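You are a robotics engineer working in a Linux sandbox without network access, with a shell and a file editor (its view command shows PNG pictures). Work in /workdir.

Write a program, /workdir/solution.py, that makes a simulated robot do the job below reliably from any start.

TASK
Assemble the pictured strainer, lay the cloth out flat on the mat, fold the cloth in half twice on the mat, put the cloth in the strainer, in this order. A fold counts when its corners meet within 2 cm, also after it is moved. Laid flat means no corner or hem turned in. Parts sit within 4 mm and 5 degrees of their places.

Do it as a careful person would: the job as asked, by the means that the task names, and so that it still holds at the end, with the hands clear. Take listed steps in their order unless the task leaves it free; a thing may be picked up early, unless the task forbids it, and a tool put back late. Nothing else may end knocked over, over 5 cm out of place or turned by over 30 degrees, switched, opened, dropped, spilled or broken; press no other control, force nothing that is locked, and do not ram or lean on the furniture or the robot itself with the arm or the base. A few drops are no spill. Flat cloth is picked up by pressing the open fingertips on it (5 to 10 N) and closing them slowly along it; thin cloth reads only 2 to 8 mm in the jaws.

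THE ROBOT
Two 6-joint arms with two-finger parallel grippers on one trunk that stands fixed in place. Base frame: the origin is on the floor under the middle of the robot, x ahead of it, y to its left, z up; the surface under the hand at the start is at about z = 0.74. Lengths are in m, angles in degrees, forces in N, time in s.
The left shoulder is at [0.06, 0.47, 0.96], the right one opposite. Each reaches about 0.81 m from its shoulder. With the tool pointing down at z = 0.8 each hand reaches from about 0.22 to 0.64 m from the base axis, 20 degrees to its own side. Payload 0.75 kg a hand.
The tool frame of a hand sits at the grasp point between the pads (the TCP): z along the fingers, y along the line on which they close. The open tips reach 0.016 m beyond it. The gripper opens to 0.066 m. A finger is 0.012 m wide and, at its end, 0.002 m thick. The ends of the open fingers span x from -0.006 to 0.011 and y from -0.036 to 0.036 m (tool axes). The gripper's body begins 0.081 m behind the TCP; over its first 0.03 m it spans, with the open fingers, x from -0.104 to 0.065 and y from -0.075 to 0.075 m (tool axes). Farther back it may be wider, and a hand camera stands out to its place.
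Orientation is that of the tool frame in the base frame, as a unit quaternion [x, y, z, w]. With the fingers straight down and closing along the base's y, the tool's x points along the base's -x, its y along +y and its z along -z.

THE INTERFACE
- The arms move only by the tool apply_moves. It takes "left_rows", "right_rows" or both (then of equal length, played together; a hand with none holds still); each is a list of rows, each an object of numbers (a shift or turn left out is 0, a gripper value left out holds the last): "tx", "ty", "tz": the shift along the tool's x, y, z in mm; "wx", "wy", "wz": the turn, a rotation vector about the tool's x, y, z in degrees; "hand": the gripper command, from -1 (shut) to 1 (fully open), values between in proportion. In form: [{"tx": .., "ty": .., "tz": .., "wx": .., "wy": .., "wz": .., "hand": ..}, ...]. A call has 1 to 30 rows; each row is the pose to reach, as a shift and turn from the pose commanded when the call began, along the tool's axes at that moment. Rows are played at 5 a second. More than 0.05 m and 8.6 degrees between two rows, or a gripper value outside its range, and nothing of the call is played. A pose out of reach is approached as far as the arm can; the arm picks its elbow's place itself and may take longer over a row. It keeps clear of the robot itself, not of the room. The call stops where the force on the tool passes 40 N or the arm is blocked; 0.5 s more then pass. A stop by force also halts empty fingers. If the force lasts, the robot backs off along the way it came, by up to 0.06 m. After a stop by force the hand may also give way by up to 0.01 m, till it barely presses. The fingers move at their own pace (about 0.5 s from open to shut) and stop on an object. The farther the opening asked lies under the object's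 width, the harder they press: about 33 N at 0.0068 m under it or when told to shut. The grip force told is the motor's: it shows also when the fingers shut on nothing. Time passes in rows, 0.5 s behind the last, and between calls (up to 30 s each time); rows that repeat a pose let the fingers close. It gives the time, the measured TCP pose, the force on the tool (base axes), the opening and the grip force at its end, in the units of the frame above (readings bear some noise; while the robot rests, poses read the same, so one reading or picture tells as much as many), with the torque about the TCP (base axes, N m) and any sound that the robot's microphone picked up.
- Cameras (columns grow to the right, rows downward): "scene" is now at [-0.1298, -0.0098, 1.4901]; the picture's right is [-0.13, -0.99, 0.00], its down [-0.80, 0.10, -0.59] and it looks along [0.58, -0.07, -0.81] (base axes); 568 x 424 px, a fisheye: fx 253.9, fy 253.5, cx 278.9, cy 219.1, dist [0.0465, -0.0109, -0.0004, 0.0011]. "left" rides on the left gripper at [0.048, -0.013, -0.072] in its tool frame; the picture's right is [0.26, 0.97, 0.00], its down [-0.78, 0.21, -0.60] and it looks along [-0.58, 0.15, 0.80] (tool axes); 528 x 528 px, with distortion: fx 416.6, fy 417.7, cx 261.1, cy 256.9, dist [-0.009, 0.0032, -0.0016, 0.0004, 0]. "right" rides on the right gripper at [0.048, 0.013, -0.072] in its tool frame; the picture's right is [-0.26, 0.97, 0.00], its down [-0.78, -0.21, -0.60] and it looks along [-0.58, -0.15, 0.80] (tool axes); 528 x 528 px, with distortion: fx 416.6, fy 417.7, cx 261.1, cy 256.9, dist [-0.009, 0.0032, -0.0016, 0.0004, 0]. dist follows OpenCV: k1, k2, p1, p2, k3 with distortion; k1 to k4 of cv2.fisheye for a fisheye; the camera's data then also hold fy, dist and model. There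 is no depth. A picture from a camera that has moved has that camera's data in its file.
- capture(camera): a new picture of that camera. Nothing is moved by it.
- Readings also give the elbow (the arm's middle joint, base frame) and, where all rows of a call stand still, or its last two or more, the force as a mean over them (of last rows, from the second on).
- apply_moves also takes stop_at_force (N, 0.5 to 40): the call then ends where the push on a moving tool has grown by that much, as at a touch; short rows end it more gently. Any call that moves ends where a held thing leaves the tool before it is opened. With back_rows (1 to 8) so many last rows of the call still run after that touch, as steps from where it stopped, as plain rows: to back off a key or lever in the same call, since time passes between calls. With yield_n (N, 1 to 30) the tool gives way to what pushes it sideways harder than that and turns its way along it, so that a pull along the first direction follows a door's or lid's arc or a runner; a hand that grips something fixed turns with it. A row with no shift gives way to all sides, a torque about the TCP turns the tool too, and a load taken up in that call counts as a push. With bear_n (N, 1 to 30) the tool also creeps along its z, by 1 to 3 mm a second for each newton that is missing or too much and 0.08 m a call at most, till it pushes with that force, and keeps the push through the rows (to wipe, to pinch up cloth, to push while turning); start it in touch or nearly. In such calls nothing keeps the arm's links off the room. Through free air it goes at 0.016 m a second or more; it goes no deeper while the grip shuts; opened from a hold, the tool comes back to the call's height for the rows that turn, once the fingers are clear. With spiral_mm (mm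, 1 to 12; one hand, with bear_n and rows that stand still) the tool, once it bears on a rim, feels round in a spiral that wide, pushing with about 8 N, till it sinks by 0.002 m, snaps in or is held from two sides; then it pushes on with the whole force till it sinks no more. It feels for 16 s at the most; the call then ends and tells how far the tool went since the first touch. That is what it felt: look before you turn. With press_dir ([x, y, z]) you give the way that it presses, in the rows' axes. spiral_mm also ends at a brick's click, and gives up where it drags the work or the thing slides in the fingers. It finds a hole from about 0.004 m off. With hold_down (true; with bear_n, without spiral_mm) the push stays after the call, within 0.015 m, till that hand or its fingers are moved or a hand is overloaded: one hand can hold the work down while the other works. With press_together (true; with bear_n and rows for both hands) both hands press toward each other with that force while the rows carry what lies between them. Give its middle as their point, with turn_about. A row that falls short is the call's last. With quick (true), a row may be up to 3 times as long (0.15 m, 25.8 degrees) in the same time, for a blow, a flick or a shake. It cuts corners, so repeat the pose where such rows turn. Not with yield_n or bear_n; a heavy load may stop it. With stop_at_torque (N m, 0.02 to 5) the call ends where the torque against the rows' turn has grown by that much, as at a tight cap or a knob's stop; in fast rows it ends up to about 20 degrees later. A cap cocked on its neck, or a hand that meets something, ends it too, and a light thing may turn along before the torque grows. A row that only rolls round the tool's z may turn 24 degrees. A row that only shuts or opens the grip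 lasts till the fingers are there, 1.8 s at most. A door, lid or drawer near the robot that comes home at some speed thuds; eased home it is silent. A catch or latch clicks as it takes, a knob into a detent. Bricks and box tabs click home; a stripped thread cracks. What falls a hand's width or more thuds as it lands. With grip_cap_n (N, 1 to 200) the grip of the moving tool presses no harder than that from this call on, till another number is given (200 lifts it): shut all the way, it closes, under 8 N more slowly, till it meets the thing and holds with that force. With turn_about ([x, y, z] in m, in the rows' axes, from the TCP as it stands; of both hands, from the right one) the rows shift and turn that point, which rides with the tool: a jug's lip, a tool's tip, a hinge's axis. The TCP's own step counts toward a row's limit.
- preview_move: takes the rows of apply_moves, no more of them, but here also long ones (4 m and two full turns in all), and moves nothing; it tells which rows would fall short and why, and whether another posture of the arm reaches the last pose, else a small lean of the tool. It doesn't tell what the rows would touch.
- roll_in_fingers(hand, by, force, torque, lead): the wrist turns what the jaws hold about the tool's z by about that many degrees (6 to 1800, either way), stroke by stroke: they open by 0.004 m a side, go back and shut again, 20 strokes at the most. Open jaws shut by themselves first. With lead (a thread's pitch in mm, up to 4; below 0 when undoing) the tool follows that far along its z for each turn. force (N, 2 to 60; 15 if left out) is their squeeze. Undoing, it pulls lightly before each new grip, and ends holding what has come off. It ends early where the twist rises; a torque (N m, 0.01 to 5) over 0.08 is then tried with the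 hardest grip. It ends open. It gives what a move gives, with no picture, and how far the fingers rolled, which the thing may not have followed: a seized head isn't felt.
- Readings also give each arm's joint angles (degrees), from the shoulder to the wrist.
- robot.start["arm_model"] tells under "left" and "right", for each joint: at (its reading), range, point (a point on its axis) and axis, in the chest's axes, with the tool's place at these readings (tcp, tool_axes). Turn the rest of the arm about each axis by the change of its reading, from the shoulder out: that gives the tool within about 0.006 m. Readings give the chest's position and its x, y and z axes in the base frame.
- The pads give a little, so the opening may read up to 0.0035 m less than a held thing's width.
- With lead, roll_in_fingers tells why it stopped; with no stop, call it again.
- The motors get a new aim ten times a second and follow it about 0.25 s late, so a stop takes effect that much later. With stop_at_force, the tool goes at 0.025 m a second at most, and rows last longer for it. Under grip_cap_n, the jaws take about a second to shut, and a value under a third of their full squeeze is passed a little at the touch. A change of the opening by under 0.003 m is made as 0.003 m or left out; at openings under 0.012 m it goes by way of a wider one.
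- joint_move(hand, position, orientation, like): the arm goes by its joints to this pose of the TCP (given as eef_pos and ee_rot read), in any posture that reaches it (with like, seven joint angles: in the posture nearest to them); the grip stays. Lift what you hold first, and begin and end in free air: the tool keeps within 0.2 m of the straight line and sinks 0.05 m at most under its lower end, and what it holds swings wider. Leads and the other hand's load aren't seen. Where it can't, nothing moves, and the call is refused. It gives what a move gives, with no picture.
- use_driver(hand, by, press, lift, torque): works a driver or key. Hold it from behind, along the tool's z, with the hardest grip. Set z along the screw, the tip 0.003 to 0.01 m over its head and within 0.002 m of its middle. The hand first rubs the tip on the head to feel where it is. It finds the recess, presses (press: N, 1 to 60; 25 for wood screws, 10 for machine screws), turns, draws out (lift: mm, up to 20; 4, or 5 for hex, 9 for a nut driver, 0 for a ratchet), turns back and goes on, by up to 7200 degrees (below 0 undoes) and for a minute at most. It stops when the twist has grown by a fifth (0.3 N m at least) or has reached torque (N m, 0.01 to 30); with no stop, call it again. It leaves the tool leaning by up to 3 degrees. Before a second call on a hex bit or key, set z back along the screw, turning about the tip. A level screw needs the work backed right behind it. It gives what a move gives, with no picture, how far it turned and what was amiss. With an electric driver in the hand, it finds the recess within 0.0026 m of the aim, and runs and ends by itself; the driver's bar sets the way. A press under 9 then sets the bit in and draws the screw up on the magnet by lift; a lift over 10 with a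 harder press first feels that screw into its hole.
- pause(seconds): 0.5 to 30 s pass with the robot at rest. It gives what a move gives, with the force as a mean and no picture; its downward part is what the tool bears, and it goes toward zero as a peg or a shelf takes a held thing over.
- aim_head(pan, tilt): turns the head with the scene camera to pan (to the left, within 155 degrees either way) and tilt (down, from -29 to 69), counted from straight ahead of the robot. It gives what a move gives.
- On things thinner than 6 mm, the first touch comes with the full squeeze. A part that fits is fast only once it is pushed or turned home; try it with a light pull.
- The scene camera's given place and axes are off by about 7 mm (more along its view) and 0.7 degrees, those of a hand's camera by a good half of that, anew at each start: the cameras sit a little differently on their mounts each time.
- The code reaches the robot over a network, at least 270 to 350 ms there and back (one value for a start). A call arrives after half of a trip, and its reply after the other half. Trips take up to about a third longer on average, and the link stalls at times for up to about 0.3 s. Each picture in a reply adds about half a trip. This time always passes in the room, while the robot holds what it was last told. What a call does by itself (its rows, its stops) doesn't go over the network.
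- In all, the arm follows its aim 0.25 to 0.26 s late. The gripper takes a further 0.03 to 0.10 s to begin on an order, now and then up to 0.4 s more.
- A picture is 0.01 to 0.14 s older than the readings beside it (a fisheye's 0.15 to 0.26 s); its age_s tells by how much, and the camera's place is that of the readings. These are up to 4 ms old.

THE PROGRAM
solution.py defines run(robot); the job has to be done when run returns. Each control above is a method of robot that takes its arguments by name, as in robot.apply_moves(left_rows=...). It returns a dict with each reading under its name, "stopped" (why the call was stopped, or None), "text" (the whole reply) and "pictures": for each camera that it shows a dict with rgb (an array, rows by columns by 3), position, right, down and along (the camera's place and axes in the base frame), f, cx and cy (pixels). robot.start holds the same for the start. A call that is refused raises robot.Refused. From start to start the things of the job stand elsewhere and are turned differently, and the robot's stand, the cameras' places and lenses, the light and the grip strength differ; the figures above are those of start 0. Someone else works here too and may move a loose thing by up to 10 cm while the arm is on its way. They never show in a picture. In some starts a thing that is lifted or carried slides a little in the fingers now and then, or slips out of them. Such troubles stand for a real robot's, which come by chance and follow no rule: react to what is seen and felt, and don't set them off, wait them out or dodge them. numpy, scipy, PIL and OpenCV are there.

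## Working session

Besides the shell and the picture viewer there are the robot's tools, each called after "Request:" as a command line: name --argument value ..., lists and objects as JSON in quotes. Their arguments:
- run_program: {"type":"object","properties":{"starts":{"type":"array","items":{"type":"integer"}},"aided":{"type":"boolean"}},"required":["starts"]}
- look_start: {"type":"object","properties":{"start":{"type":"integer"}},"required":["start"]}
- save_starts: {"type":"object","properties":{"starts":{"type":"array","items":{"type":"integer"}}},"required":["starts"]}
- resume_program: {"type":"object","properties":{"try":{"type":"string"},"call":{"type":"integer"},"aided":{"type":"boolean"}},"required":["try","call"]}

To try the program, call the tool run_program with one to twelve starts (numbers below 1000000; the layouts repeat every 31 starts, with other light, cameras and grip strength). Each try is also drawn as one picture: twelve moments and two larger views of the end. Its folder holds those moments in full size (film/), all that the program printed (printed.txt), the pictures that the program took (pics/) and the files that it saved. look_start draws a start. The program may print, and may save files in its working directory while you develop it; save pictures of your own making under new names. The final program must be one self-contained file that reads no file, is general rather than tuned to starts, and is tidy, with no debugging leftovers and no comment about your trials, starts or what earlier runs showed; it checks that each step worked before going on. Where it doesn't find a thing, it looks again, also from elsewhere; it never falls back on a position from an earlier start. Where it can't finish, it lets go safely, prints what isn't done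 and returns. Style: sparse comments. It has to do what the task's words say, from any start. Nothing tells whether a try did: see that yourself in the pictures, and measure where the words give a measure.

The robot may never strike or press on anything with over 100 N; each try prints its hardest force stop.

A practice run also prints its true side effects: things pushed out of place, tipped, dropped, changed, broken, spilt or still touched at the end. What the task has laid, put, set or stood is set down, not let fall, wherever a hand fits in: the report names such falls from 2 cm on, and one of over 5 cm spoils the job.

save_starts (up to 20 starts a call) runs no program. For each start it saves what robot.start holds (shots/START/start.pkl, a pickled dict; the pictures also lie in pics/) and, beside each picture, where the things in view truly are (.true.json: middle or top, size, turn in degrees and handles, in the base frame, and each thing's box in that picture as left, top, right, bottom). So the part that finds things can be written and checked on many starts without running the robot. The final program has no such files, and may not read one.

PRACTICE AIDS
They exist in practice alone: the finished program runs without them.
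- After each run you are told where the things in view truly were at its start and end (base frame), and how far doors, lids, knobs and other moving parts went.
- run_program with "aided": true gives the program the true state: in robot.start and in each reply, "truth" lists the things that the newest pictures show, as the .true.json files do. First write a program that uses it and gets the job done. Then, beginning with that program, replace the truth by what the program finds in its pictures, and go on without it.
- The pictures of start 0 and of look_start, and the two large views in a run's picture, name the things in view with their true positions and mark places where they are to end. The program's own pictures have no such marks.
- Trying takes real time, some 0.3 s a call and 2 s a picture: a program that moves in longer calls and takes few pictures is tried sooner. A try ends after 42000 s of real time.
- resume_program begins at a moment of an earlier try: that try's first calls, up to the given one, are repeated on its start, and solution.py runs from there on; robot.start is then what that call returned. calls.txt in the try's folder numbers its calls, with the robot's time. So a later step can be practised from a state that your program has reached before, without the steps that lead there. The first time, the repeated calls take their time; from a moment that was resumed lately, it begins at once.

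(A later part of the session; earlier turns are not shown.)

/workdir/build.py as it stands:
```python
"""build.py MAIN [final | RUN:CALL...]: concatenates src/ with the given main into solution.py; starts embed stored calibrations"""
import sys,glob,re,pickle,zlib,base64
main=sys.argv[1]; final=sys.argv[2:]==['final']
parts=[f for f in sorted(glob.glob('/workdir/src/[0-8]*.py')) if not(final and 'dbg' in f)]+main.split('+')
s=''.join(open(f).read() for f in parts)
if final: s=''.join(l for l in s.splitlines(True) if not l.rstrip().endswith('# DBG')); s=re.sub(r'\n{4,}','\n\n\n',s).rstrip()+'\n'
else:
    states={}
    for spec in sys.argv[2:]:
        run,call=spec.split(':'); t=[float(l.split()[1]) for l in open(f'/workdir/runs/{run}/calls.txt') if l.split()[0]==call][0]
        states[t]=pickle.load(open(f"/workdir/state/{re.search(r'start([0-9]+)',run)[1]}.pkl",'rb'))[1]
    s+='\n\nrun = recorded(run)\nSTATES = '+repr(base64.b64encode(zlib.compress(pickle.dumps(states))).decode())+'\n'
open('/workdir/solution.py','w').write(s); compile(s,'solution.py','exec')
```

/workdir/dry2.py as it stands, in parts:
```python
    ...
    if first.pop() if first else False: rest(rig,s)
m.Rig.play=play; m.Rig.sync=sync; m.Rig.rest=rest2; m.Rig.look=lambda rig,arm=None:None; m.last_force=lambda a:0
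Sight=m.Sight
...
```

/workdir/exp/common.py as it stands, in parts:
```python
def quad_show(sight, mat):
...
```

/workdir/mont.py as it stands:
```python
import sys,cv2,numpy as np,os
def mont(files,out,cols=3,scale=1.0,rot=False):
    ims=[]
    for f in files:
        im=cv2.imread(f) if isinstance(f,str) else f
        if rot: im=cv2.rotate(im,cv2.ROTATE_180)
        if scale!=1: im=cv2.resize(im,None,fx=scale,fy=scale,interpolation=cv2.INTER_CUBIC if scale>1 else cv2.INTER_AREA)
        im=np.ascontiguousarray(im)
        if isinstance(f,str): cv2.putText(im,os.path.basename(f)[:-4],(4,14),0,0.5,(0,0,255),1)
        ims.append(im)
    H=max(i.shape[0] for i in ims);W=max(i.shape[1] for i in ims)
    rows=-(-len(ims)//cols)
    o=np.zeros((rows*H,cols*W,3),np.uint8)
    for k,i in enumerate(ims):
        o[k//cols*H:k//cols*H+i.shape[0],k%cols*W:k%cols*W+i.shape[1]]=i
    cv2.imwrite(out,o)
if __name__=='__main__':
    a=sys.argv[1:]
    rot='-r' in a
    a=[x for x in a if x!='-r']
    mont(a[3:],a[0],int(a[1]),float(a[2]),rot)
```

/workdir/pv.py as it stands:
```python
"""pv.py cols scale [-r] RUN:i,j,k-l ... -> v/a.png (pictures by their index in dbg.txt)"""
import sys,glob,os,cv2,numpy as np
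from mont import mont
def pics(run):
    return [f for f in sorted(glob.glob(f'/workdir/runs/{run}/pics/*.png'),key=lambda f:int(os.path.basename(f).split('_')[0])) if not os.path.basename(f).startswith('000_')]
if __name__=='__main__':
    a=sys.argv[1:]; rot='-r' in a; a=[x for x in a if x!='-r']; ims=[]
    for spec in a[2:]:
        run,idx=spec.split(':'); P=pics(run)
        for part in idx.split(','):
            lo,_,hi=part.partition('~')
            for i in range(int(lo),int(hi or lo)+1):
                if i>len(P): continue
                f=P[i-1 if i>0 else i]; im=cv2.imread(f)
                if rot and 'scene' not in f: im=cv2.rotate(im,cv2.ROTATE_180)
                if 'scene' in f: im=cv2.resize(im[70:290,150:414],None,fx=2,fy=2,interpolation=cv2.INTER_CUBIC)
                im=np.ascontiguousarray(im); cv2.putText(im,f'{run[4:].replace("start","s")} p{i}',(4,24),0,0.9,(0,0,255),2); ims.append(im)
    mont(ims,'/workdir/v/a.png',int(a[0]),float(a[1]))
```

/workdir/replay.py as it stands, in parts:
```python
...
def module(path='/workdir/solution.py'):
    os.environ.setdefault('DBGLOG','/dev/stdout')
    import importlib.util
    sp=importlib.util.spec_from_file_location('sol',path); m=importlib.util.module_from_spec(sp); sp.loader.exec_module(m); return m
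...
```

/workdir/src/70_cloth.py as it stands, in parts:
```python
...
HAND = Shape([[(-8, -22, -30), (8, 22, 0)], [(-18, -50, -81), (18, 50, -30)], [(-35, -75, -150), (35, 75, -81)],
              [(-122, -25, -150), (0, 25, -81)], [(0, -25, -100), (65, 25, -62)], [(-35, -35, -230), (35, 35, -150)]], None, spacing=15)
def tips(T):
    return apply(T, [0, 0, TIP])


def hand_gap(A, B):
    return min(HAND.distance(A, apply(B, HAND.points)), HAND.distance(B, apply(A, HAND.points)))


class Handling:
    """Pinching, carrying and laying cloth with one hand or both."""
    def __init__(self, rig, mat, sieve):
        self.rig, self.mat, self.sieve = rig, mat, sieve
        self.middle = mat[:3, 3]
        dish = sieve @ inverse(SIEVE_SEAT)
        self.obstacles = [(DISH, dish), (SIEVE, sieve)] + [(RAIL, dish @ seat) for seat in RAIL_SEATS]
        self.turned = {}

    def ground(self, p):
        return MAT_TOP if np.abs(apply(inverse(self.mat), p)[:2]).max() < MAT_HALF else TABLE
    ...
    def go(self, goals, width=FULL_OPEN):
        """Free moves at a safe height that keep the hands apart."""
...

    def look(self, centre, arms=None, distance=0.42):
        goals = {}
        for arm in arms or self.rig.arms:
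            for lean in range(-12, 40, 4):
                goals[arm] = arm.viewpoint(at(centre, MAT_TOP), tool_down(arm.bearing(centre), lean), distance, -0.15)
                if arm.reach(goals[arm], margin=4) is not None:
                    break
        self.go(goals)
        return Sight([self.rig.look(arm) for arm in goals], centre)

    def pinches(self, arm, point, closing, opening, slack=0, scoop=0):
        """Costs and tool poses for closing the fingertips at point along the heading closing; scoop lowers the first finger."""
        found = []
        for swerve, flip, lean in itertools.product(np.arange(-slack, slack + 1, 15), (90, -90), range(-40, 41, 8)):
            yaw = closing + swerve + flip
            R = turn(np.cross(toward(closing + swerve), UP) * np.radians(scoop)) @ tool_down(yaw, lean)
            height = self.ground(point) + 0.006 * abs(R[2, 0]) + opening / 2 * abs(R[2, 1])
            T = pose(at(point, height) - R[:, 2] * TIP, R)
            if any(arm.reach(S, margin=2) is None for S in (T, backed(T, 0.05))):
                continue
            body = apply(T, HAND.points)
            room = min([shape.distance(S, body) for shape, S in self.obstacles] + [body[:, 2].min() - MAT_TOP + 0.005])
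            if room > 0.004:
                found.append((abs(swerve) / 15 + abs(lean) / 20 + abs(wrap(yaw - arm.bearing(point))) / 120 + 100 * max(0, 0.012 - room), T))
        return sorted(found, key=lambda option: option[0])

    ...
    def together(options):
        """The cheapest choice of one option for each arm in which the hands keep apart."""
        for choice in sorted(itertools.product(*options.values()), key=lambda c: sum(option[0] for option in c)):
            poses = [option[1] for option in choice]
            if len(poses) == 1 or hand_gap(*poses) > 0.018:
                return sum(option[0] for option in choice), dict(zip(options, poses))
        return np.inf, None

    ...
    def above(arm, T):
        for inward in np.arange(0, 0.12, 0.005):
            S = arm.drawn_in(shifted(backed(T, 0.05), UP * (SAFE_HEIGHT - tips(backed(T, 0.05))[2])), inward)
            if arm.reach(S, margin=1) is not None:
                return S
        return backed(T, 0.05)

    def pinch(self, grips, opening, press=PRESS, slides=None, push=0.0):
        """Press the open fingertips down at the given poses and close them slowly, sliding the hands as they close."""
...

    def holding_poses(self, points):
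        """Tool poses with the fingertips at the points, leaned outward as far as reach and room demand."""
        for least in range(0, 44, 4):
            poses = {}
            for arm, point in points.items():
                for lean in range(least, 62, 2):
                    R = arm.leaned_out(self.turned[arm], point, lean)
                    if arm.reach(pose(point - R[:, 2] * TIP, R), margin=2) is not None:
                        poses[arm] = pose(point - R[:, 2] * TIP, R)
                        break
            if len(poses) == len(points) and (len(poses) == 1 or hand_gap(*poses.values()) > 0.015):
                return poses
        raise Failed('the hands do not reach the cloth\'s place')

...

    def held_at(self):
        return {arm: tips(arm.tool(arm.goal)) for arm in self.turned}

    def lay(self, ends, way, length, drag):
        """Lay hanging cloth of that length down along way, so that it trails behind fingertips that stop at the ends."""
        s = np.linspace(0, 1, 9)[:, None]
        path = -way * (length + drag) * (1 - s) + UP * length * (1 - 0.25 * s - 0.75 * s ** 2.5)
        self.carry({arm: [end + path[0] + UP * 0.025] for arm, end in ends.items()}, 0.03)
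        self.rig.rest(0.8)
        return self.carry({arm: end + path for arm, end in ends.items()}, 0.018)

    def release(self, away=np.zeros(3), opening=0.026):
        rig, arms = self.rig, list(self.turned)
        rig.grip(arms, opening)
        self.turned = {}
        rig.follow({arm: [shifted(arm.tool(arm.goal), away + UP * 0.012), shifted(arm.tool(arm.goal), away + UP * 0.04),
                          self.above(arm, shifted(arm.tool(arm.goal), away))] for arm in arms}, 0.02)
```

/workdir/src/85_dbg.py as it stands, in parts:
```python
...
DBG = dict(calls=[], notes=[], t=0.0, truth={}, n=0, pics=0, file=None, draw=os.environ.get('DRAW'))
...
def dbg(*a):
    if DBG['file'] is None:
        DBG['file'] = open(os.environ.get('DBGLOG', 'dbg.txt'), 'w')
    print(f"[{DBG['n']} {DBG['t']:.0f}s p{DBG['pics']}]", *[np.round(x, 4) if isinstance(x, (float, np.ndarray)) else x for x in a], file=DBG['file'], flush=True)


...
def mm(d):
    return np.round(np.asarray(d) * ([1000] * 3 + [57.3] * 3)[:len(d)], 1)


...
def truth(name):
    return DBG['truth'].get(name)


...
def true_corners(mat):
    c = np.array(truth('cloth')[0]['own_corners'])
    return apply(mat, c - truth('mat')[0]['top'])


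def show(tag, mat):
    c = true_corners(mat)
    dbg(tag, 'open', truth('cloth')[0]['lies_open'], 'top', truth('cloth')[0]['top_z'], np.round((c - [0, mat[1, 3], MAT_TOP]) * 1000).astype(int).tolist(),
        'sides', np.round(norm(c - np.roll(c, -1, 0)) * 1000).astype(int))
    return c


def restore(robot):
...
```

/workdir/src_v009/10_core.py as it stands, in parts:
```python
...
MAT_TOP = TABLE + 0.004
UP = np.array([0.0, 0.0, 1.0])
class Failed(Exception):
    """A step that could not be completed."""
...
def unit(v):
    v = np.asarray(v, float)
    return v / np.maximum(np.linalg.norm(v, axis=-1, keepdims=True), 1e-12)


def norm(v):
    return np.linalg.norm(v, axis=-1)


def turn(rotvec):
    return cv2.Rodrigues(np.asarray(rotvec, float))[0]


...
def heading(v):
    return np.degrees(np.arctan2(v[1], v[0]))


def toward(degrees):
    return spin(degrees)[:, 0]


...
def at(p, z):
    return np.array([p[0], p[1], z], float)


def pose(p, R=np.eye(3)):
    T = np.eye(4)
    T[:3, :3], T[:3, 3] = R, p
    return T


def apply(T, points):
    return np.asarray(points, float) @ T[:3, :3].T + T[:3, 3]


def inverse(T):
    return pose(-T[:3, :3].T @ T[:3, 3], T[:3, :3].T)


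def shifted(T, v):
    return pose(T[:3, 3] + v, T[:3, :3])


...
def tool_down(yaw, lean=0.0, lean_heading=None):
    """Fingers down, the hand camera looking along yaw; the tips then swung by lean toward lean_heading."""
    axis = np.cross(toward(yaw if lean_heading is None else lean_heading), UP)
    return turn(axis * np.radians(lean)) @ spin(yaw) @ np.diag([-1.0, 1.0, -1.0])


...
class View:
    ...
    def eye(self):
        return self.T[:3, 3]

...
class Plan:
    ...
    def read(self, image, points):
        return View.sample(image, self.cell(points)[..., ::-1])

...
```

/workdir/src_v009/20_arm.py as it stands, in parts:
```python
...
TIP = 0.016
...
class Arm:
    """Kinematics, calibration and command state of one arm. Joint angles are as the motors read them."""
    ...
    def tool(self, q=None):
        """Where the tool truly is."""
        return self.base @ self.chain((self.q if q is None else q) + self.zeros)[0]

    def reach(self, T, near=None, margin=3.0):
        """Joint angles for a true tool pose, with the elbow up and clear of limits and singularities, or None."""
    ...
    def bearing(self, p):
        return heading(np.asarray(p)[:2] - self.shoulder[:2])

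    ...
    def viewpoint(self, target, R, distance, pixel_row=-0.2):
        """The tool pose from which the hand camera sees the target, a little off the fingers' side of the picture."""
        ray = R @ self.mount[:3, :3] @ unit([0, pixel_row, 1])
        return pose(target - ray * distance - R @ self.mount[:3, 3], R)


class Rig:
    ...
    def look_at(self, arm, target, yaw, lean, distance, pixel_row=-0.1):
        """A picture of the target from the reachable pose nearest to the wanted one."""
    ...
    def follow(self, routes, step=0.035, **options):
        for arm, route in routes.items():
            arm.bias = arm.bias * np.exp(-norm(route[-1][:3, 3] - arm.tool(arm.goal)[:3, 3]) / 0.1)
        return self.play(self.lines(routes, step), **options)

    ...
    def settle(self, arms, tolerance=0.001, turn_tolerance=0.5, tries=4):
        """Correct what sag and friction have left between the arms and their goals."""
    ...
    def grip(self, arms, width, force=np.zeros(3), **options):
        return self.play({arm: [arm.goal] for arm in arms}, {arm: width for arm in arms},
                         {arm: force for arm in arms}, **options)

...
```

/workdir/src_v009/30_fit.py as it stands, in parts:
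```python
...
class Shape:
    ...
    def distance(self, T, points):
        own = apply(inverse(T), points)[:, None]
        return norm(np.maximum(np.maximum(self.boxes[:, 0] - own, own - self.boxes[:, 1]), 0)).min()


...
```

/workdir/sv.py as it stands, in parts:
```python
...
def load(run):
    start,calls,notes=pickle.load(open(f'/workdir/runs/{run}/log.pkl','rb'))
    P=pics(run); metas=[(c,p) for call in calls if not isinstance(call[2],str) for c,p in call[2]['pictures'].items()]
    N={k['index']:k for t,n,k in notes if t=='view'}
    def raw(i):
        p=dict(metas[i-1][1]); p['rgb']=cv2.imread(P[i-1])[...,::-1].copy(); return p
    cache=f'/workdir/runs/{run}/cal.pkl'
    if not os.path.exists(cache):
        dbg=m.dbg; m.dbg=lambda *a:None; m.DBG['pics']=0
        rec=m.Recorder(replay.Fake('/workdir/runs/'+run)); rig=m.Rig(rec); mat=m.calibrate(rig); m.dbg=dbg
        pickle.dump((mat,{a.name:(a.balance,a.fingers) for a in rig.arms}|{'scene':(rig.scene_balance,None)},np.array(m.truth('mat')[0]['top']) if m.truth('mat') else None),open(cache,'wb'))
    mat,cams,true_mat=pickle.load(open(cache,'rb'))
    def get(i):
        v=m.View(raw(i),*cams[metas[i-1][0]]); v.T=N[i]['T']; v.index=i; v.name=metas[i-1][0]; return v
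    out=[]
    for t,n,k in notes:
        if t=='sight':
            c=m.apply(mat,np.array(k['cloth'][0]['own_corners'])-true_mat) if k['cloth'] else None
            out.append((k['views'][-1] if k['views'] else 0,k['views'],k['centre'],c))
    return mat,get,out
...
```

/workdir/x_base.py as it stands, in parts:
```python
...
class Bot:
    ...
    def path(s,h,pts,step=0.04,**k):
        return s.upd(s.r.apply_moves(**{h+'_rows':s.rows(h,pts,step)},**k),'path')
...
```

```bash
cd /workdir && cut -c1-220 runs/010_start6/dbg.txt runs/011_start4/dbg.txt; ls runs/010_start6 runs/010_start6/pics | head -30; tail -3 runs/010_start6/calls.txt; python3 pv.py 4 0.75 -r 010_start6:3~6 011_start4:3~6
```

```text
[1 505s p0] restored 6
[7 512s p2] flat open 0.96 top 0.76 [[286, 172, 7], [547, 160, 1], [550, -110, 1], [279, -101, -1]] sides [261 270 271 273]
[7 512s p2] quad [[283, 162], [278, -104], [555, -115], [550, 162]] [266 277 277 266] area 0.984
[13 527s p2] pressed [('left', array([-1.1,  2.5,  1.5,  0.3,  0.2,  0.3]), [-1.9, 2.6, 11.4]), ('right', array([ 1.2, -1.4,  1. , -0.3,  0.1,  0.1]), [-2.6, -2.9, 10.5])]
[14 530s p2] pinched [('left', 0.0016, array([1. , 0.6, 1.6]), [0.1, 1.0, 14.3]), ('right', 0.002, array([3.1, 0.7, 1. ]), [0.2, -1.3, 8.8])]
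[16 533s p3] lifted open 0.13 top 0.907 [[411, 168, 13], [435, 167, 58], [400, -97, 24], [394, -107, 27]] sides [ 51 268  12 276]
[20 541s p4] laid open 0.5 top 0.765 [[445, 169, 7], [406, 168, 3], [433, -99, 10], [428, -108, 5]] sides [ 39 269  11 278]
[26 553s p6] folded once open 0.5 top 0.765 [[452, 165, 6], [413, 166, 3], [433, -99, 11], [428, -108, 5]] sides [ 39 267  12 274]
[26 553s p6] quad [[313, 175], [295, -100], [433, -108], [451, 164]] [276 138 273 138] area 0.524
[26 553s p6] cpu 0.9277
[1 479s p0] restored 4
[7 486s p2] flat open 0.94 top 0.758 [[549, 130, 3], [283, 100, 4], [298, -172, 5], [557, -144, 6]] sides [268 273 260 274]
[7 486s p2] quad [[285, 98], [298, -159], [563, -142], [554, 131]] [257 266 273 272] area 0.958
[13 501s p2] pressed [('left', array([-3. ,  1.2,  1.2,  0.2,  0.4, -0.1]), [-2.1, 2.4, 10.7]), ('right', array([-0.5, -3.4,  1.4, -0.8,  0.2, -0.1]), [-3.2, -3.7, 12.1])]
[14 504s p2] pinched [('left', 0.0013, array([-1.8,  0.3,  1. ]), [-1.8, 0.7, 10.1]), ('right', 0.0021, array([ 1.5, -1. ,  1.2]), [0.7, 0.0, 13.9])]
[16 506s p3] lifted open 0.15 top 0.904 [[407, 113, 24], [404, 107, 38], [413, -168, 26], [459, -141, 43]] sides [ 16 275  55 260]
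[20 514s p4] laid open 0.48 top 0.767 [[434, 105, 1], [403, 100, 1], [426, -176, 5], [413, -168, 10]] sides [ 31 277  16 274]
[24 526s p4] STOPPED stopped in row 16 (right hand): the arm was blocked (hand on the other arm); the commanded pose is now the measured one
[26 526s p6] folded once open 0.49 top 0.77 [[434, 105, 1], [403, 100, 2], [426, -176, 5], [415, -168, 10]] sides [ 31 277  14 274]
[26 526s p6] quad [[300, 100], [301, -173], [427, -175], [442, 103]] [274 126 279 143] area 0.509
[26 526s p6] cpu 0.9649
runs/010_start6:
calls.txt
dbg.txt
film
film.png
log.pkl
pics
printed.txt
solution.py

runs/010_start6/pics:
320_scene.json
320_scene.png
326_left.json
326_left.png
327_right.json
327_right.png
337_scene.json
337_scene.png
341_scene.json
341_scene.png
346_left.json
346_left.png
347_right.json
347_right.png
301 552.9 s apply_moves
302 553.7 s capture
303 554.3 s capture
```

View /workdir/v/a.png

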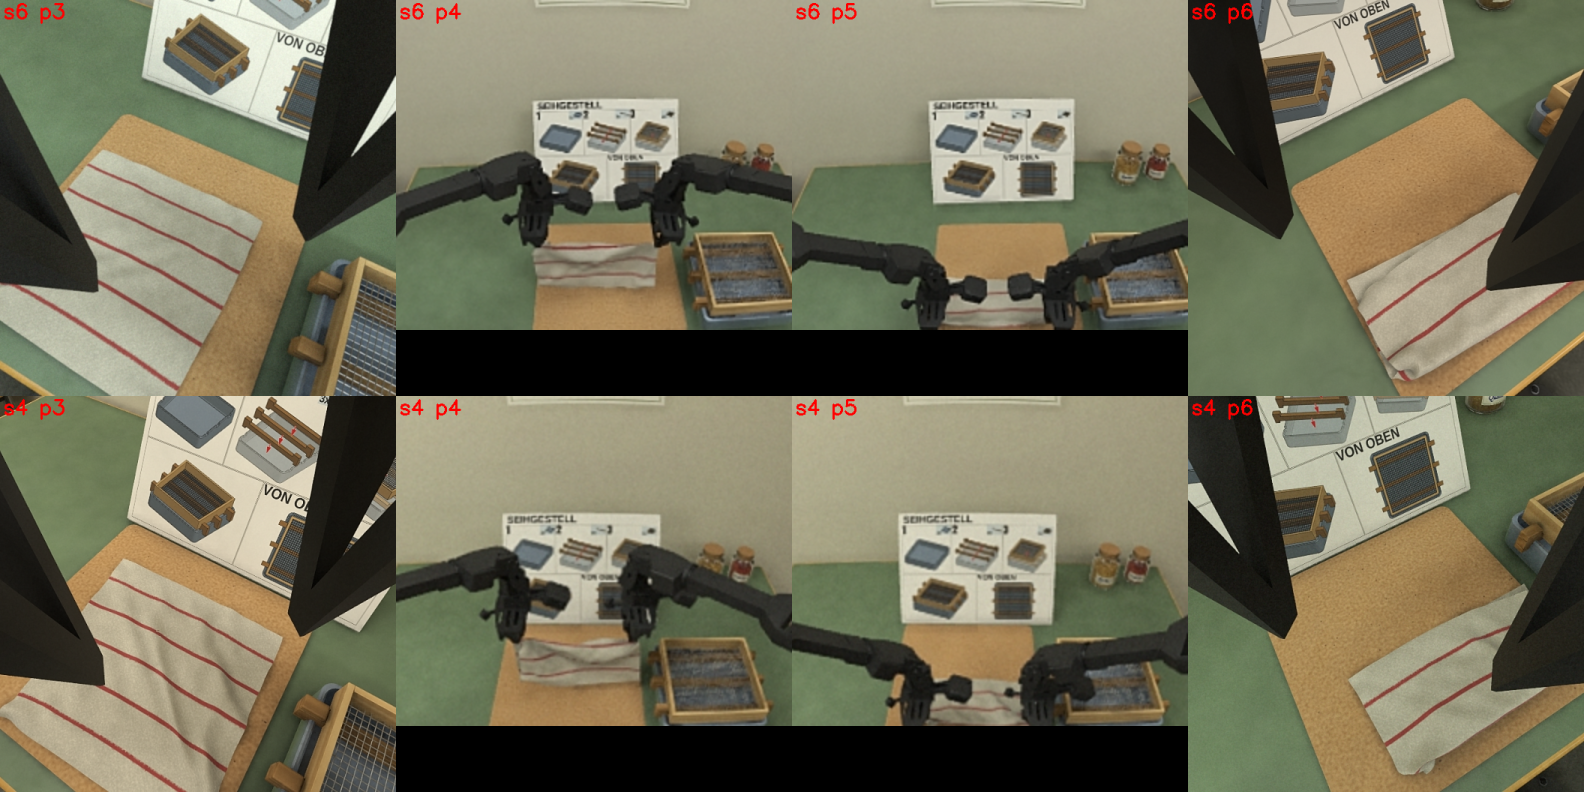

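```bash
cd /workdir && python3 - <<'E'
import pickle,numpy as np,replay,glob,re
m=replay.module()
for run in ['011_start4']+[f'009_start{k}' for k in (1,2,3,4,6,7,8,11)]:
    s,calls,notes=pickle.load(open(f'runs/{run}/log.pkl','rb'))
    st=pickle.load(open(f"state/{run.split('start')[1]}.pkl",'rb'))[1]
    arms=[]
    for n in ('left','right'):
        a=m.Arm.__new__(m.Arm); a.__dict__.update(st['arms'][n]); arms.append(a)
    gaps=[]
    for i,c in enumerate(calls):
        r=c[2]
        if isinstance(r,str) or 'left_width' not in r: continue
        for a in arms: a.read(r)
        A,B=[a.tool() for a in arms]; g=m.hand_gap(A,B)
        if r['stopped'] and 'other arm' in r['stopped']:
            print(run,i,r['stopped'][:90],'gap',round(g,4)); 
            for P,Q in ((A,B),(B,A)):
                pts=m.apply(Q,m.HAND.points); own=m.apply(m.inverse(P),pts)[:,None]
                d=m.norm(np.maximum(np.maximum(m.HAND.boxes[:,0]-own,own-m.HAND.boxes[:,1]),0)).min(1); k=d.argmin(); print('  ',m.HAND.points[k],own[k,0], P[:3,3],P[:3,2])
        else: gaps.append((round(g,4),i))
    print(run,sorted(gaps)[:4])
E
```

```text
011_start4 23 stopped in row 16 (right hand): the arm was blocked (hand on the other arm); the commanded gap 0.0
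   [-0.1144  0.025  -0.15  ] [-0.1037 -0.0053 -0.1475] [0.3402 0.119  1.0624] [-0.084   0.1266 -0.9884]
   [-0.1144 -0.025  -0.15  ] [-0.0948  0.0141 -0.1473] [ 0.3508 -0.0905  1.0597] [-0.0667 -0.1167 -0.9909]
011_start4 [(np.float64(0.0), 4), (np.float64(0.0517), 21), (np.float64(0.052), 9), (np.float64(0.0523), 18)]
009_start1 [(np.float64(0.0), 269), (np.float64(0.0), 293), (np.float64(0.0), 319), (np.float64(0.0), 323)]
009_start2 [(np.float64(0.0), 228), (np.float64(0.0), 276), (np.float64(0.0), 303), (np.float64(0.0), 313)]
009_start3 [(np.float64(0.0), 274), (np.float64(0.0), 300), (np.float64(0.0), 304), (np.float64(0.0), 305)]
009_start4 [(np.float64(0.0), 191), (np.float64(0.0), 240), (np.float64(0.0), 266), (np.float64(0.0), 282)]
009_start6 [(np.float64(0.0), 247), (np.float64(0.0), 273), (np.float64(0.0), 282), (np.float64(0.0), 289)]
009_start7 261 stopped in row 2 (left hand): the arm was blocked (arm near the other arm); the commanded  gap 0.0
   [-0.0263  0.075  -0.081 ] [-0.0377 -0.0179 -0.0887] [0.5098 0.0102 0.8088] [ 0.1035 -0.5632 -0.8198]
   [-0.035  -0.0675 -0.081 ] [ 0.024   0.073  -0.0819] [ 0.4911 -0.0497  0.8191] [ 0.1724  0.0288 -0.9846]
009_start7 [(np.float64(0.0), 231), (np.float64(0.0), 256), (np.float64(0.0), 260), (np.float64(0.0), 262)]
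009_start8 311 stopped in row 1 (left hand): the arm was blocked (hand on the other arm); the commanded p gap 0.0
   [-0.1144  0.025  -0.081 ] [-0.0634 -0.0147 -0.1225] [0.4156 0.206  0.7653] [-0.0139  0.0177 -0.9997]
   [-0.1144  0.025  -0.15  ] [-0.0709 -0.0179 -0.1157] [0.4182 0.0426 0.7854] [ 0.0265  0.193  -0.9808]
009_start8 [(np.float64(0.0), 287), (np.float64(0.0), 288), (np.float64(0.0), 289), (np.float64(0.0), 290)]
009_start11 [(np.float64(0.0), 212), (np.float64(0.0), 244), (np.float64(0.0), 276), (np.float64(0.0), 345)]
```

```bash
cd /workdir && python3 - <<'E'
s=open('src/70_cloth.py').read()
a=s.index("    def look(self"); b=s.index("    def pinches(")
s=s[:a]+'''    def look(self, centre, arms=None, distance=0.42):
        options = {arm: [] for arm in arms or self.rig.arms}
        for arm, share, lean in itertools.product(options, (1, 0.7, 0.4), range(-12, 40, 6)):
            T = arm.viewpoint(at(centre, MAT_TOP), tool_down(arm.bearing(centre) * share, lean), distance, -0.15)
            if arm.reach(T, margin=4) is not None:
                options[arm].append((lean / 10 - share, T))
        goals = self.together(options)[1]
        self.go(goals)
        return Sight([self.rig.look(arm) for arm in goals], centre)

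    def room(self, T):
        """The hand's distance from the strainer and the table."""
        body = apply(T, HAND.points)
        low = body[body[:, 0] > 0.22, 2].min(initial=1) - MAT_TOP + 0.005
        return min([low] + [shape.distance(S, body[body[:, 2] < 0.85]) for shape, S in self.obstacles if body[:, 2].min() < 0.85])

'''+s[b:]
s=s.replace('''            body = apply(T, HAND.points)
            room = min([shape.distance(S, body) for shape, S in self.obstacles] + [body[:, 2].min() - MAT_TOP + 0.005])
''','''            room = self.room(T)
''')
a=s.index("    def holding_poses("); b=s.index("    def held_at(")
s=s[:a]+'''    def holds(self, arm, point, R, before):
        """Costs and poses with the fingertips at point, leaned from R as reach and room demand, and like the pose before."""
        leans = [np.zeros(3)] + [toward(way) * size for size in range(4, 62, 4) for way in range(0, 360, 30)]
        found = []
        for cost, lean in sorted(((norm(v) / 10 + norm(v - before) / 15, v) for v in leans), key=lambda option: option[0]):
            S = turn(np.radians(lean)) @ R
            T = pose(point - S[:, 2] * TIP, S)
            if arm.reach(T, margin=2) is not None and self.room(T) > 0.006:
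                yield cost, T, lean

    def carry(self, routes, turns=None, step=0.025):
        """Take the fingertips of each arm through its points; turns (rotations in base axes) go with them."""
        legs, leans = [], {arm: self.leaned.get(arm, np.zeros(3)) for arm in routes}
        for i in range(len(next(iter(routes.values())))):
            wanted = {arm: (turns[arm][i] if turns else np.eye(3)) @ self.turned[arm] for arm in routes}
            for count in (1, 25):
                options = {arm: list(itertools.islice(self.holds(arm, np.array(routes[arm][i], float), wanted[arm], leans[arm]), count))
                           for arm in routes}
                poses = self.together(options)[1]
                if poses:
                    break
            else:
                raise Failed('the hands do not reach the cloth\\'s place')
            leans = {arm: next(lean for _, T, lean in options[arm] if T is poses[arm]) for arm in routes}
            legs.append(poses)
        dbg('leans', [(arm.name, np.round(v[:2])) for arm, v in leans.items()])  # DBG
        self.turned.update(wanted)
        self.leaned.update(leans)
        return self.rig.follow({arm: [leg[arm] for leg in legs] for arm in routes}, step)

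'''+s[b:]
s=s.replace("        found = []\n        for cost, lean in sorted","        for cost, lean in sorted")
s=s.replace("        self.turned = {}\n\n    def ground","        self.turned, self.leaned = {}, {}\n\n    def ground")
s=s.replace("        rig.grip(arms, opening)\n        self.turned = {}","        rig.grip(arms, opening)\n        self.turned, self.leaned = {}, {}")
s=s.replace("for arm, end in ends.items()}, 0.03)","for arm, end in ends.items()}, step=0.03)").replace("for arm, end in ends.items()}, 0.018)","for arm, end in ends.items()}, step=0.018)")
open('src/70_cloth.py','w').write(s)
s=open('pv.py').read()
s=s.replace("""    return [f for f in""","""    import pickle
    n=sum(len(c[2]['pictures']) for c in pickle.load(open(f'/workdir/runs/{run}/log.pkl','rb'))[1] if not isinstance(c[2],str))
    return [f for f in""").replace("""startswith('000_')]""","""startswith('000_')][-n:]""")
open('pv.py','w').write(s)
s=open('sv.py').read()
s=s.replace("    if not os.path.exists(cache):","""    for t,n,k in notes:
        if t=='cal': pickle.dump((k['mat'],k['cams'],k['true_mat']),open(cache,'wb'))
    if not os.path.exists(cache):""")
open('sv.py','w').write(s)
E
cat >> exp/common.py <<'E'


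def gaps(tag, mat, pairs):
    c = true_corners(mat)
    dbg(tag, 'open', truth('cloth')[0]['lies_open'], [(mm(c[a] - c[b]).tolist(), int(round((c[a, 2] - MAT_TOP) * 1000))) for a, b in pairs], mm(c - [0, mat[1, 3], MAT_TOP]).round().astype(int).tolist())


def nearest(mat, q):
    return [int(np.argmin(norm(true_corners(mat)[:, :2] - p[:2]))) for p in q]


def closeups(h, points, distance=0.17):
    for arm, p in points.items():
        h.rig.look_at(arm, at(p, MAT_TOP), arm.bearing(p) * 0.5, 0, distance + 0.06, -0.2)


def corner_fold1(h, q, opening, outside, end_lean, sweep, slide=True, height=0.07, low=0.008):
    rig, L, R, mat = h.rig, h.rig.left, h.rig.right, h.mat
    ids = nearest(mat, q); pairs = [(ids[3], ids[0]), (ids[2], ids[1])]
    near, far = {L: q[0], R: q[1]}, {L: q[3], R: q[2]}
    n = unit(q[0] + q[1] - q[2] - q[3]); across = np.cross(n, UP)
    m = {arm: opening - outside[arm] for arm in rig.arms}
    spots = {arm: far[arm] + n * (m[arm] - opening / 2) - across * arm.side * 0.011 for arm in rig.arms}
    cost, grips = h.together({arm: [o for o in h.pinches(arm, spots[arm], heading(n), opening) if o[1][1, 0] < 0] for arm in rig.arms})
    h.pinch(grips, opening, slides={arm: n * opening / 2 * slide for arm in rig.arms})
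    rig.look(L); rig.look(R); gaps('pinched', mat, pairs)
    a = h.held_at(); d = norm(a[L] - a[R])
    along = unit(q[0] - q[1]); mid = (q[0] + q[1]) / 2
    b = {arm: at(mid + along * arm.side * d / 2 - n * m[arm], MAT_TOP + low) for arm in a}
    ts = np.radians(np.arange(20, 181, 20))
    routes = {arm: [a[arm] + (b[arm] - a[arm]) * (1 - np.cos(t)) / 2 + UP * height * np.sin(t) for t in ts] for arm in a}
    turns = {arm: [turn(-across * np.radians(end_lean[arm]) * min(1, t / 2)) for t in ts] for arm in a}
    h.carry(routes, turns, 0.02)
    rig.settle(list(a), 0.002, 2, 2)
    dbg('end', [(arm.name, arm.width, mm(tips(arm.tool()) - b[arm]), arm.tool()[:3, 2]) for arm in a])
    rig.look(L); rig.look(R); gaps('carried', mat, pairs)
    rig.grip(list(a), 0.022)
    rig.look(L); rig.look(R); gaps('opened', mat, pairs)
    h.turned, h.leaned = {}, {}
    rig.follow({arm: [shifted(arm.tool(arm.goal), n * sweep[arm][0] / 2 + UP * sweep[arm][1] / 2), shifted(arm.tool(arm.goal), n * sweep[arm][0] + UP * sweep[arm][1]),
                      shifted(arm.tool(arm.goal), n * sweep[arm][0] + UP * 0.05), h.above(arm, shifted(arm.tool(arm.goal), n * sweep[arm][0]))] for arm in a}, 0.015)
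    sight = h.look(at(mid - n * 0.08, MAT_TOP))
    gaps('folded once', mat, pairs)
    return quad_show(sight, mat), pairs
E
cat > exp/r2.py <<'E'


def run(robot):
    rig, mat, sieve = restore(robot)
    h = Handling(rig, mat, sieve); L, R = rig.arms
    sight = h.look(np.array([0.42, mat[1, 3], MAT_TOP]))
    show('flat', mat)
    q, pairs = corner_fold1(h, quad_show(sight, mat), 0.03, {L: 0.003, R: 0.003}, {L: 40, R: 0}, {L: (0.03, 0.015), R: (0.035, 0.008)})
E
python3 build.py exp/common.py+exp/r2.py 009_start6:277 009_start4:270 009_start11:419 && sed -i "s/DBGLOG','\/dev\/stdout'/DBGLOG','\/tmp\/dbg.txt'/" replay.py && sed -i 's/m.Rig.rest=rest2;/m.Rig.rest=rest2; m.Rig.settle=lambda *a:True;/' dry2.py && python3 dry2.py 009_start6:277 3 4; cut -c1-200 /tmp/dbg.txt
```

```text
[1 503s p0] restored 6
[1 503s p0] flat open 0.96 top 0.76 [[286, 172, 7], [547, 160, 1], [550, -110, 1], [279, -101, -1]] sides [261 270 271 273]
[1 503s p0] quad [[284, 162], [278, -102], [556, -114], [549, 162]] [264 279 277 266] area 0.988
[1 503s p0] pressed [('left', array([-0.,  0., -0.,  0., -0.,  0.]), 0), ('right', array([-0., -0.,  0.,  0.,  0.,  0.]), 0)]
[1 503s p0] pinched [('left', 0.002, array([-15. ,   0.4,   0. ]), 0), ('right', 0.002, array([-15. ,   0.4,   0. ]), 0)]
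[1 503s p0] Traceback (most recent call last):
  File "/workdir/solution.py", line 1523, in run
    fn(Recorder(robot))
    ~~^^^^^^^^^^^^^^^^^
  File "/workdir/solution.py", line 1673, in run
    q, pairs = corner_fold1(h, quad_show(sight, mat), 0.03, {L: 0.003, R: 0.003}, {L: 40, R: 0}, {L: (0.03, 0.015), R: (0.035, 0.008)})
               ~~~~~~~~~~~~^^^^^^^^^^^^^^^^^^^^^^^^^^^^^^^^^^^^^^^^^^^^^^^^^^^^^^^^^^^^^^^^^^^^^^^^^^^^^^^^^^^^^^^^^^^^^^^^^^^^^^^^^^^^
  File "/workdir/solution.py", line 1647, in corner_fold1
    rig.look(L); rig.look(R); gaps('pinched', mat, pairs)
                              ~~~~^^^^^^^^^^^^^^^^^^^^^^^
  File "/workdir/solution.py", line 1626, in gaps
    dbg(tag, 'open', truth('cloth')[0]['lies_open'], [(mm(c[a] - c[b]).tolist(), int(round((c[a, 2] - MAT_TOP) * 1000))) for a, b in pairs], mm(c - [0, mat[1, 3], MAT_TOP]).round().astype(int).tolist(
                                                                                                                                             ~~^^^^^^^^^^^^^^^^^^^^^^^^^^^^^
  File "/workdir/solution.py", line 1481, in mm
    return np.round(np.asarray(d) * ([1000] * 3 + [57.3] * 3)[:len(d)], 1)
                    ~~~~~~~~~~~~~~^~~~~~~~~~~~~~~~~~~~~~~~~~~~~~~~~~~~
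ValueError: operands could not be broadcast together with shapes (4,3) (4,) 

[1 503s p0] cpu 0.4483Traceback (most recent call last):
  File "/workdir/dry2.py", line 23, in <module>
    m.Sight=fake; m.run(Robot()); print('rows',rows)
                  ~~~~~^^^^^^^^^
  File "/workdir/solution.py", line 1523, in run
    fn(Recorder(robot))
    ~~^^^^^^^^^^^^^^^^^
  File "/workdir/solution.py", line 1673, in run
    q, pairs = corner_fold1(h, quad_show(sight, mat), 0.03, {L: 0.003, R: 0.003}, {L: 40, R: 0}, {L: (0.03, 0.015), R: (0.035, 0.008)})
               ~~~~~~~~~~~~^^^^^^^^^^^^^^^^^^^^^^^^^^^^^^^^^^^^^^^^^^^^^^^^^^^^^^^^^^^^^^^^^^^^^^^^^^^^^^^^^^^^^^^^^^^^^^^^^^^^^^^^^^^^
  File "/workdir/solution.py", line 1647, in corner_fold1
    rig.look(L); rig.look(R); gaps('pinched', mat, pairs)
                              ~~~~^^^^^^^^^^^^^^^^^^^^^^^
  File "/workdir/solution.py", line 1626, in gaps
    dbg(tag, 'open', truth('cloth')[0]['lies_open'], [(mm(c[a] - c[b]).tolist(), int(round((c[a, 2] - MAT_TOP) * 1000))) for a, b in pairs], mm(c - [0, mat[1, 3], MAT_TOP]).round().astype(int).tolist())
                                                                                                                                             ~~^^^^^^^^^^^^^^^^^^^^^^^^^^^^^
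  File "/workdir/solution.py", line 1481, in mm
    return np.round(np.asarray(d) * ([1000] * 3 + [57.3] * 3)[:len(d)], 1)
                    ~~~~~~~~~~~~~~^~~~~~~~~~~~~~~~~~~~~~~~~~~~~~~~~~~~
ValueError: operands could not be broadcast together with shapes (4,3) (4,) 
```

```bash
cd /workdir && sed -i 's/\[:len(d)\], 1)/[:np.shape(d)[-1]], 1)/' src/85_dbg.py && python3 build.py exp/common.py+exp/r2.py 009_start6:277 009_start4:270 009_start11:419 && python3 dry2.py 009_start6:277 3 4; tail -8 /tmp/dbg.txt | cut -c1-200
```

```text
  File "/workdir/solution.py", line 471, in follow
    return self.play(self.lines(routes, step), **options)
                     ~~~~~~~~~~^^^^^^^^^^^^^^
  File "/workdir/solution.py", line 464, in lines
    raise Failed(f'the {arm.name} arm does not reach its way')
sol.Failed: the left arm does not reach its way

[1 503s p0] cpu 0.5082
Traceback (most recent call last):
  File "/workdir/dry2.py", line 23, in <module>
    m.Sight=fake; m.run(Robot()); print('rows',rows)
                  ~~~~~^^^^^^^^^
  File "/workdir/solution.py", line 1523, in run
    fn(Recorder(robot))
    ~~^^^^^^^^^^^^^^^^^
  File "/workdir/solution.py", line 1673, in run
    q, pairs = corner_fold1(h, quad_show(sight, mat), 0.03, {L: 0.003, R: 0.003}, {L: 40, R: 0}, {L: (0.03, 0.015), R: (0.035, 0.008)})
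               ~~~~~~~~~~~~^^^^^^^^^^^^^^^^^^^^^^^^^^^^^^^^^^^^^^^^^^^^^^^^^^^^^^^^^^^^^^^^^^^^^^^^^^^^^^^^^^^^^^^^^^^^^^^^^^^^^^^^^^^^
  File "/workdir/solution.py", line 1654, in corner_fold1
    h.carry(routes, turns, 0.02)
    ~~~~~~~^^^^^^^^^^^^^^^^^^^^^
  File "/workdir/solution.py", line 1415, in carry
    return self.rig.follow({arm: [leg[arm] for leg in legs] for arm in routes}, step)
           ~~~~~~~~~~~~~~~^^^^^^^^^^^^^^^^^^^^^^^^^^^^^^^^^^^^^^^^^^^^^^^^^^^^^^^^^^^
  File "/workdir/solution.py", line 471, in follow
    return self.play(self.lines(routes, step), **options)
                     ~~~~~~~~~~^^^^^^^^^^^^^^
  File "/workdir/solution.py", line 464, in lines
    raise Failed(f'the {arm.name} arm does not reach its way')
sol.Failed: the left arm does not reach its way
```

Request:
resume_program --try "009_start6" --call 277 --aided true

```text
start 6: the program crashed; ended at 528 s after 14 calls; force stops 0; side effects: strain cloth is still touched; picture: runs/012_start6/film.png
truly, at the start (base frame, m): bearer rail middle [0.553, -0.373, 0.757], turned -87.0 degrees; bearer rail middle [0.603, -0.385, 0.757], turned -89.0 degrees; bearer rail middle [0.682, -0.332, 0.757], turned -92.0 degrees; strainer middle [0.375, 0.323, 0.758], turned 84.0 degrees; cloth middle [0.613, 0.262, 0.758], its own corners [[0.685, 0.328, 0.741], [0.648, 0.24, 0.741], [0.573, 0.196, 0.749], [0.603, 0.341, 0.757]], 23% lying open; mat top [0.453, -0.05, 0.744], turned 90.0 degrees; strain sieve top [0.375, 0.323, 0.751], turned 84.0 degrees; stoneware dish middle [0.398, -0.375, 0.765], turned -90.0 degrees
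truly, at the end (base frame, m): bearer rail middle [0.324, -0.374, 0.791], turned -90.0 degrees; bearer rail middle [0.399, -0.376, 0.791], turned -90.0 degrees; bearer rail middle [0.474, -0.375, 0.791], turned -90.0 degrees; strainer middle [0.398, -0.376, 0.809], turned 90.0 degrees; cloth middle [0.418, -0.02, 0.747], its own corners [[0.289, 0.125, 0.75], [0.524, 0.108, 0.745], [0.527, -0.153, 0.745], [0.284, -0.151, 0.747]], 90% lying open; mat top [0.453, -0.05, 0.744], turned 90.0 degrees; strain sieve top [0.398, -0.376, 0.802], turned -90.0 degrees; stoneware dish middle [0.398, -0.375, 0.765], turned -90.0 degrees; leaflet middle [0.817, -0.062, 0.873], turned -89.0 degrees; dried quince jar middle [0.834, -0.472, 0.805], turned -99.0 degrees
Traceback (most recent call last):
  File "solution.py", line 1523, in run
    fn(Recorder(robot))
    ~~^^^^^^^^^^^^^^^^^
  File "solution.py", line 1673, in run
    q, pairs = corner_fold1(h, quad_show(sight, mat), 0.03, {L: 0.003, R: 0.003}, {L: 40, R: 0}, {L: (0.03, 0.015), R: (0.035, 0.008)})
               ~~~~~~~~~~~~^^^^^^^^^^^^^^^^^^^^^^^^^^^^^^^^^^^^^^^^^^^^^^^^^^^^^^^^^^^^^^^^^^^^^^^^^^^^^^^^^^^^^^^^^^^^^^^^^^^^^^^^^^^^
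  File "solution.py", line 1654, in corner_fold1
    h.carry(routes, turns, 0.02)
    ~~~~~~~^^^^^^^^^^^^^^^^^^^^^
  File "solution.py", line 1415, in carry
    return self.rig.follow({arm: [leg[arm] for leg in legs] for arm in routes}, step)
           ~~~~~~~~~~~~~~~^^^^^^^^^^^^^^^^^^^^^^^^^^^^^^^^^^^^^^^^^^^^^^^^^^^^^^^^^^^
  File "solution.py", line 471, in follow
    return self.play(self.lines(routes, step), **options)
                     ~~~~~~~~~~^^^^^^^^^^^^^^
  File "solution.py", line 464, in lines
    raise Failed(f'the {arm.name} arm does not reach its way')
<run_path>.Failed: the left arm does not reach its way
```

```bash
cd /workdir; cut -c1-230 runs/012_start6/dbg.txt; python3 pv.py 4 0.75 -r 012_start6:3~10
```

```text
[1 505s p0] restored 6
[6 511s p2] flat open 0.96 top 0.76 [[286, 172, 7], [547, 160, 1], [550, -110, 1], [279, -101, -1]] sides [261 270 271 273]
[6 511s p2] quad [[284, 162], [278, -102], [557, -115], [549, 162]] [264 280 277 265] area 0.994
[11 525s p2] pressed [('left', array([ 2.3,  3. ,  1. ,  0.7, -0.2, -0.3]), [-5.7, 4.4, 8.5]), ('right', array([-0.2, -1.2,  0.6,  0.3,  0.4, -0.2]), [0.3, 1.4, 13.0])]
[12 527s p2] pinched [('left', 0.0085, array([-10.5,   3.3,   1.4]), [4.9, -2.6, 4.6]), ('right', 0.0018, array([-11.2,  -1.6,   0.9]), [4.9, 2.7, 5.3])]
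[14 527s p4] pinched open 0.9 [([235.2, -13.3, -5.0], 1), ([243.0, 0.8, -2.0], 1)] [[294, 173, 6], [529, 160, 1], [535, -102, 1], [292, -103, 3]]
[14 527s p4] leans [('left', array([0., 0.])), ('right', array([0., 0.]))]
[14 527s p4] Traceback (most recent call last):
  File "solution.py", line 1523, in run
    fn(Recorder(robot))
    ~~^^^^^^^^^^^^^^^^^
  File "solution.py", line 1673, in run
    q, pairs = corner_fold1(h, quad_show(sight, mat), 0.03, {L: 0.003, R: 0.003}, {L: 40, R: 0}, {L: (0.03, 0.015), R: (0.035, 0.008)})
               ~~~~~~~~~~~~^^^^^^^^^^^^^^^^^^^^^^^^^^^^^^^^^^^^^^^^^^^^^^^^^^^^^^^^^^^^^^^^^^^^^^^^^^^^^^^^^^^^^^^^^^^^^^^^^^^^^^^^^^^^
  File "solution.py", line 1654, in corner_fold1
    h.carry(routes, turns, 0.02)
    ~~~~~~~^^^^^^^^^^^^^^^^^^^^^
  File "solution.py", line 1415, in carry
    return self.rig.follow({arm: [leg[arm] for leg in legs] for arm in routes}, step)
           ~~~~~~~~~~~~~~~^^^^^^^^^^^^^^^^^^^^^^^^^^^^^^^^^^^^^^^^^^^^^^^^^^^^^^^^^^^
  File "solution.py", line 471, in follow
    return self.play(self.lines(routes, step), **options)
                     ~~~~~~~~~~^^^^^^^^^^^^^^
  File "solution.py", line 464, in lines
    raise Failed(f'the {arm.name} arm does not reach its way')
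<run_path>.Failed: the left arm does not reach its way

[14 527s p4] cpu 0.7688
```

View /workdir/v/a.png

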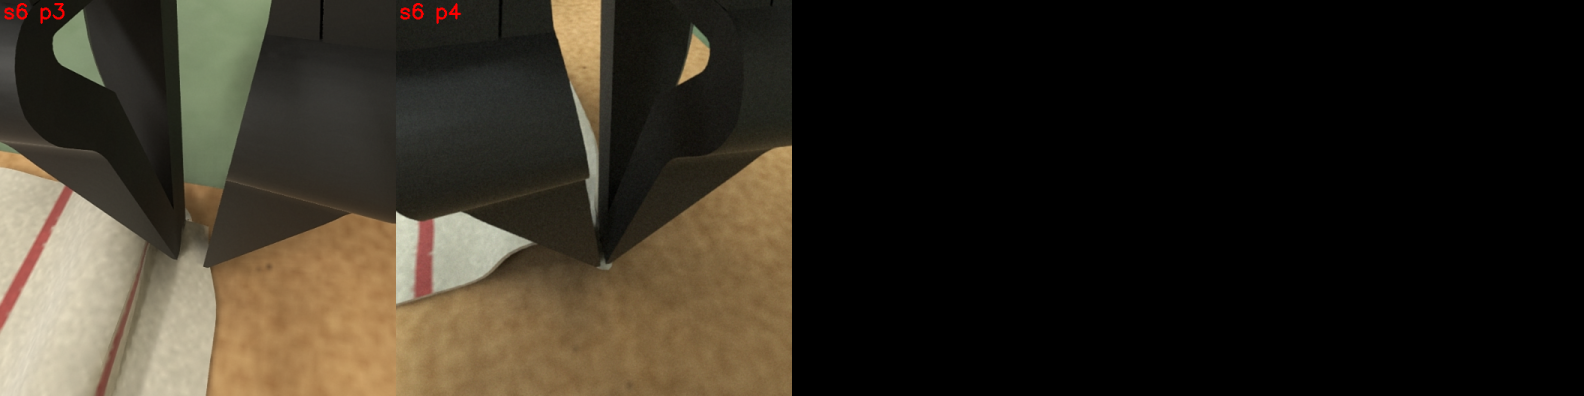

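```bash
cd /workdir && cat > t6.py <<'E'
import replay,pickle,numpy as np
m=replay.module(); st=pickle.load(open('state/6.pkl','rb'))[1]
a=m.Arm.__new__(m.Arm); a.__dict__.update(st['arms']['left'])
print(np.degrees(a.limits).round())
for x,z,l in ((0.53,0.745,0),(0.5,0.79,14),(0.45,0.81,28),(0.41,0.81,35),(0.37,0.81,40),(0.34,0.79,40),(0.31,0.755,40)):
    R=m.turn([0,-np.radians(l),0])@m.tool_down(90); T=m.pose(np.array([x,0.1,z])-R[:,2]*m.TIP,R); q=a.reach(T); print(x,None if q is None else np.degrees(q).round())
E
python3 t6.py
```

```text
[[-175.  175.]
 [-104.   70.]
 [   2.  178.]
 [-175.  175.]
 [-105.  126.]
 [-175.  175.]]
0.53 None
0.5 [ 43.  47.  66.  -7.  57. 137.]
0.45 [ 51.  35.  89. -29.  42. 163.]
0.41 None
0.37 [  65.   30.  106.  -56.   42. -160.]
0.34 [  68.   31.  109.  -59.   43. -153.]
0.31 [  73.   35.  111.  -63.   42. -143.]
```

```bash
cd /workdir && sed -i 's/\[o for o in h.pinches(arm, spots\[arm\], heading(n), opening) if o\[1\]\[1, 0\] < 0\]/h.pinches(arm, spots[arm], heading(n), opening)/' exp/common.py && python3 build.py exp/common.py+exp/r2.py 009_start6:277 009_start4:270 009_start11:419 && python3 dry2.py 009_start6:277 3 4 2>&1 | tail -3; tail -8 /tmp/dbg.txt | cut -c1-200;  python3 dry2.py 009_start4:270 3 2>&1 | tail -3; grep "leans\|end" /tmp/dbg.txt | cut -c1-200
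```

```text
rows [119]
[1 503s p0] pinched open 0.96 [([261.2, -12.0, -6.0], 1), ([271.1, -8.9, 2.0], 1)] [[286, 172, 7], [547, 160, 1], [550, -110, 1], [279, -101, -1]]
[1 503s p0] leans [('left', array([0., 0.])), ('right', array([0., 0.]))]
[1 503s p0] end [('left', 0.002, array([-0.,  0., -0.]), array([ 0.633 , -0.1545, -0.7586])), ('right', 0.002, array([-0., -0., -0.]), array([ 0.,  0., -1.]))]
[1 503s p0] carried open 0.96 [([261.2, -12.0, -6.0], 1), ([271.1, -8.9, 2.0], 1)] [[286, 172, 7], [547, 160, 1], [550, -110, 1], [279, -101, -1]]
[1 503s p0] opened open 0.96 [([261.2, -12.0, -6.0], 1), ([271.1, -8.9, 2.0], 1)] [[286, 172, 7], [547, 160, 1], [550, -110, 1], [279, -101, -1]]
[1 503s p0] folded once open 0.96 [([261.2, -12.0, -6.0], 1), ([271.1, -8.9, 2.0], 1)] [[286, 172, 7], [547, 160, 1], [550, -110, 1], [279, -101, -1]]
[1 503s p0] quad [[282, 177], [260, -104], [418, -105], [419, 171]] [282 158 276 137] area 0.566
[1 503s p0] cpu 0.9272
rows [120]
[1 477s p0] leans [('left', array([-0., -4.])), ('right', array([-20.,   0.]))]
[1 477s p0] end [('left', 0.002, array([-0.,  0., -0.]), array([ 0.6919,  0.0598, -0.7195])), ('right', 0.002, array([ 0., -0.,  0.]), array([-0.0256, -0.0709, -0.9972]))]
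```

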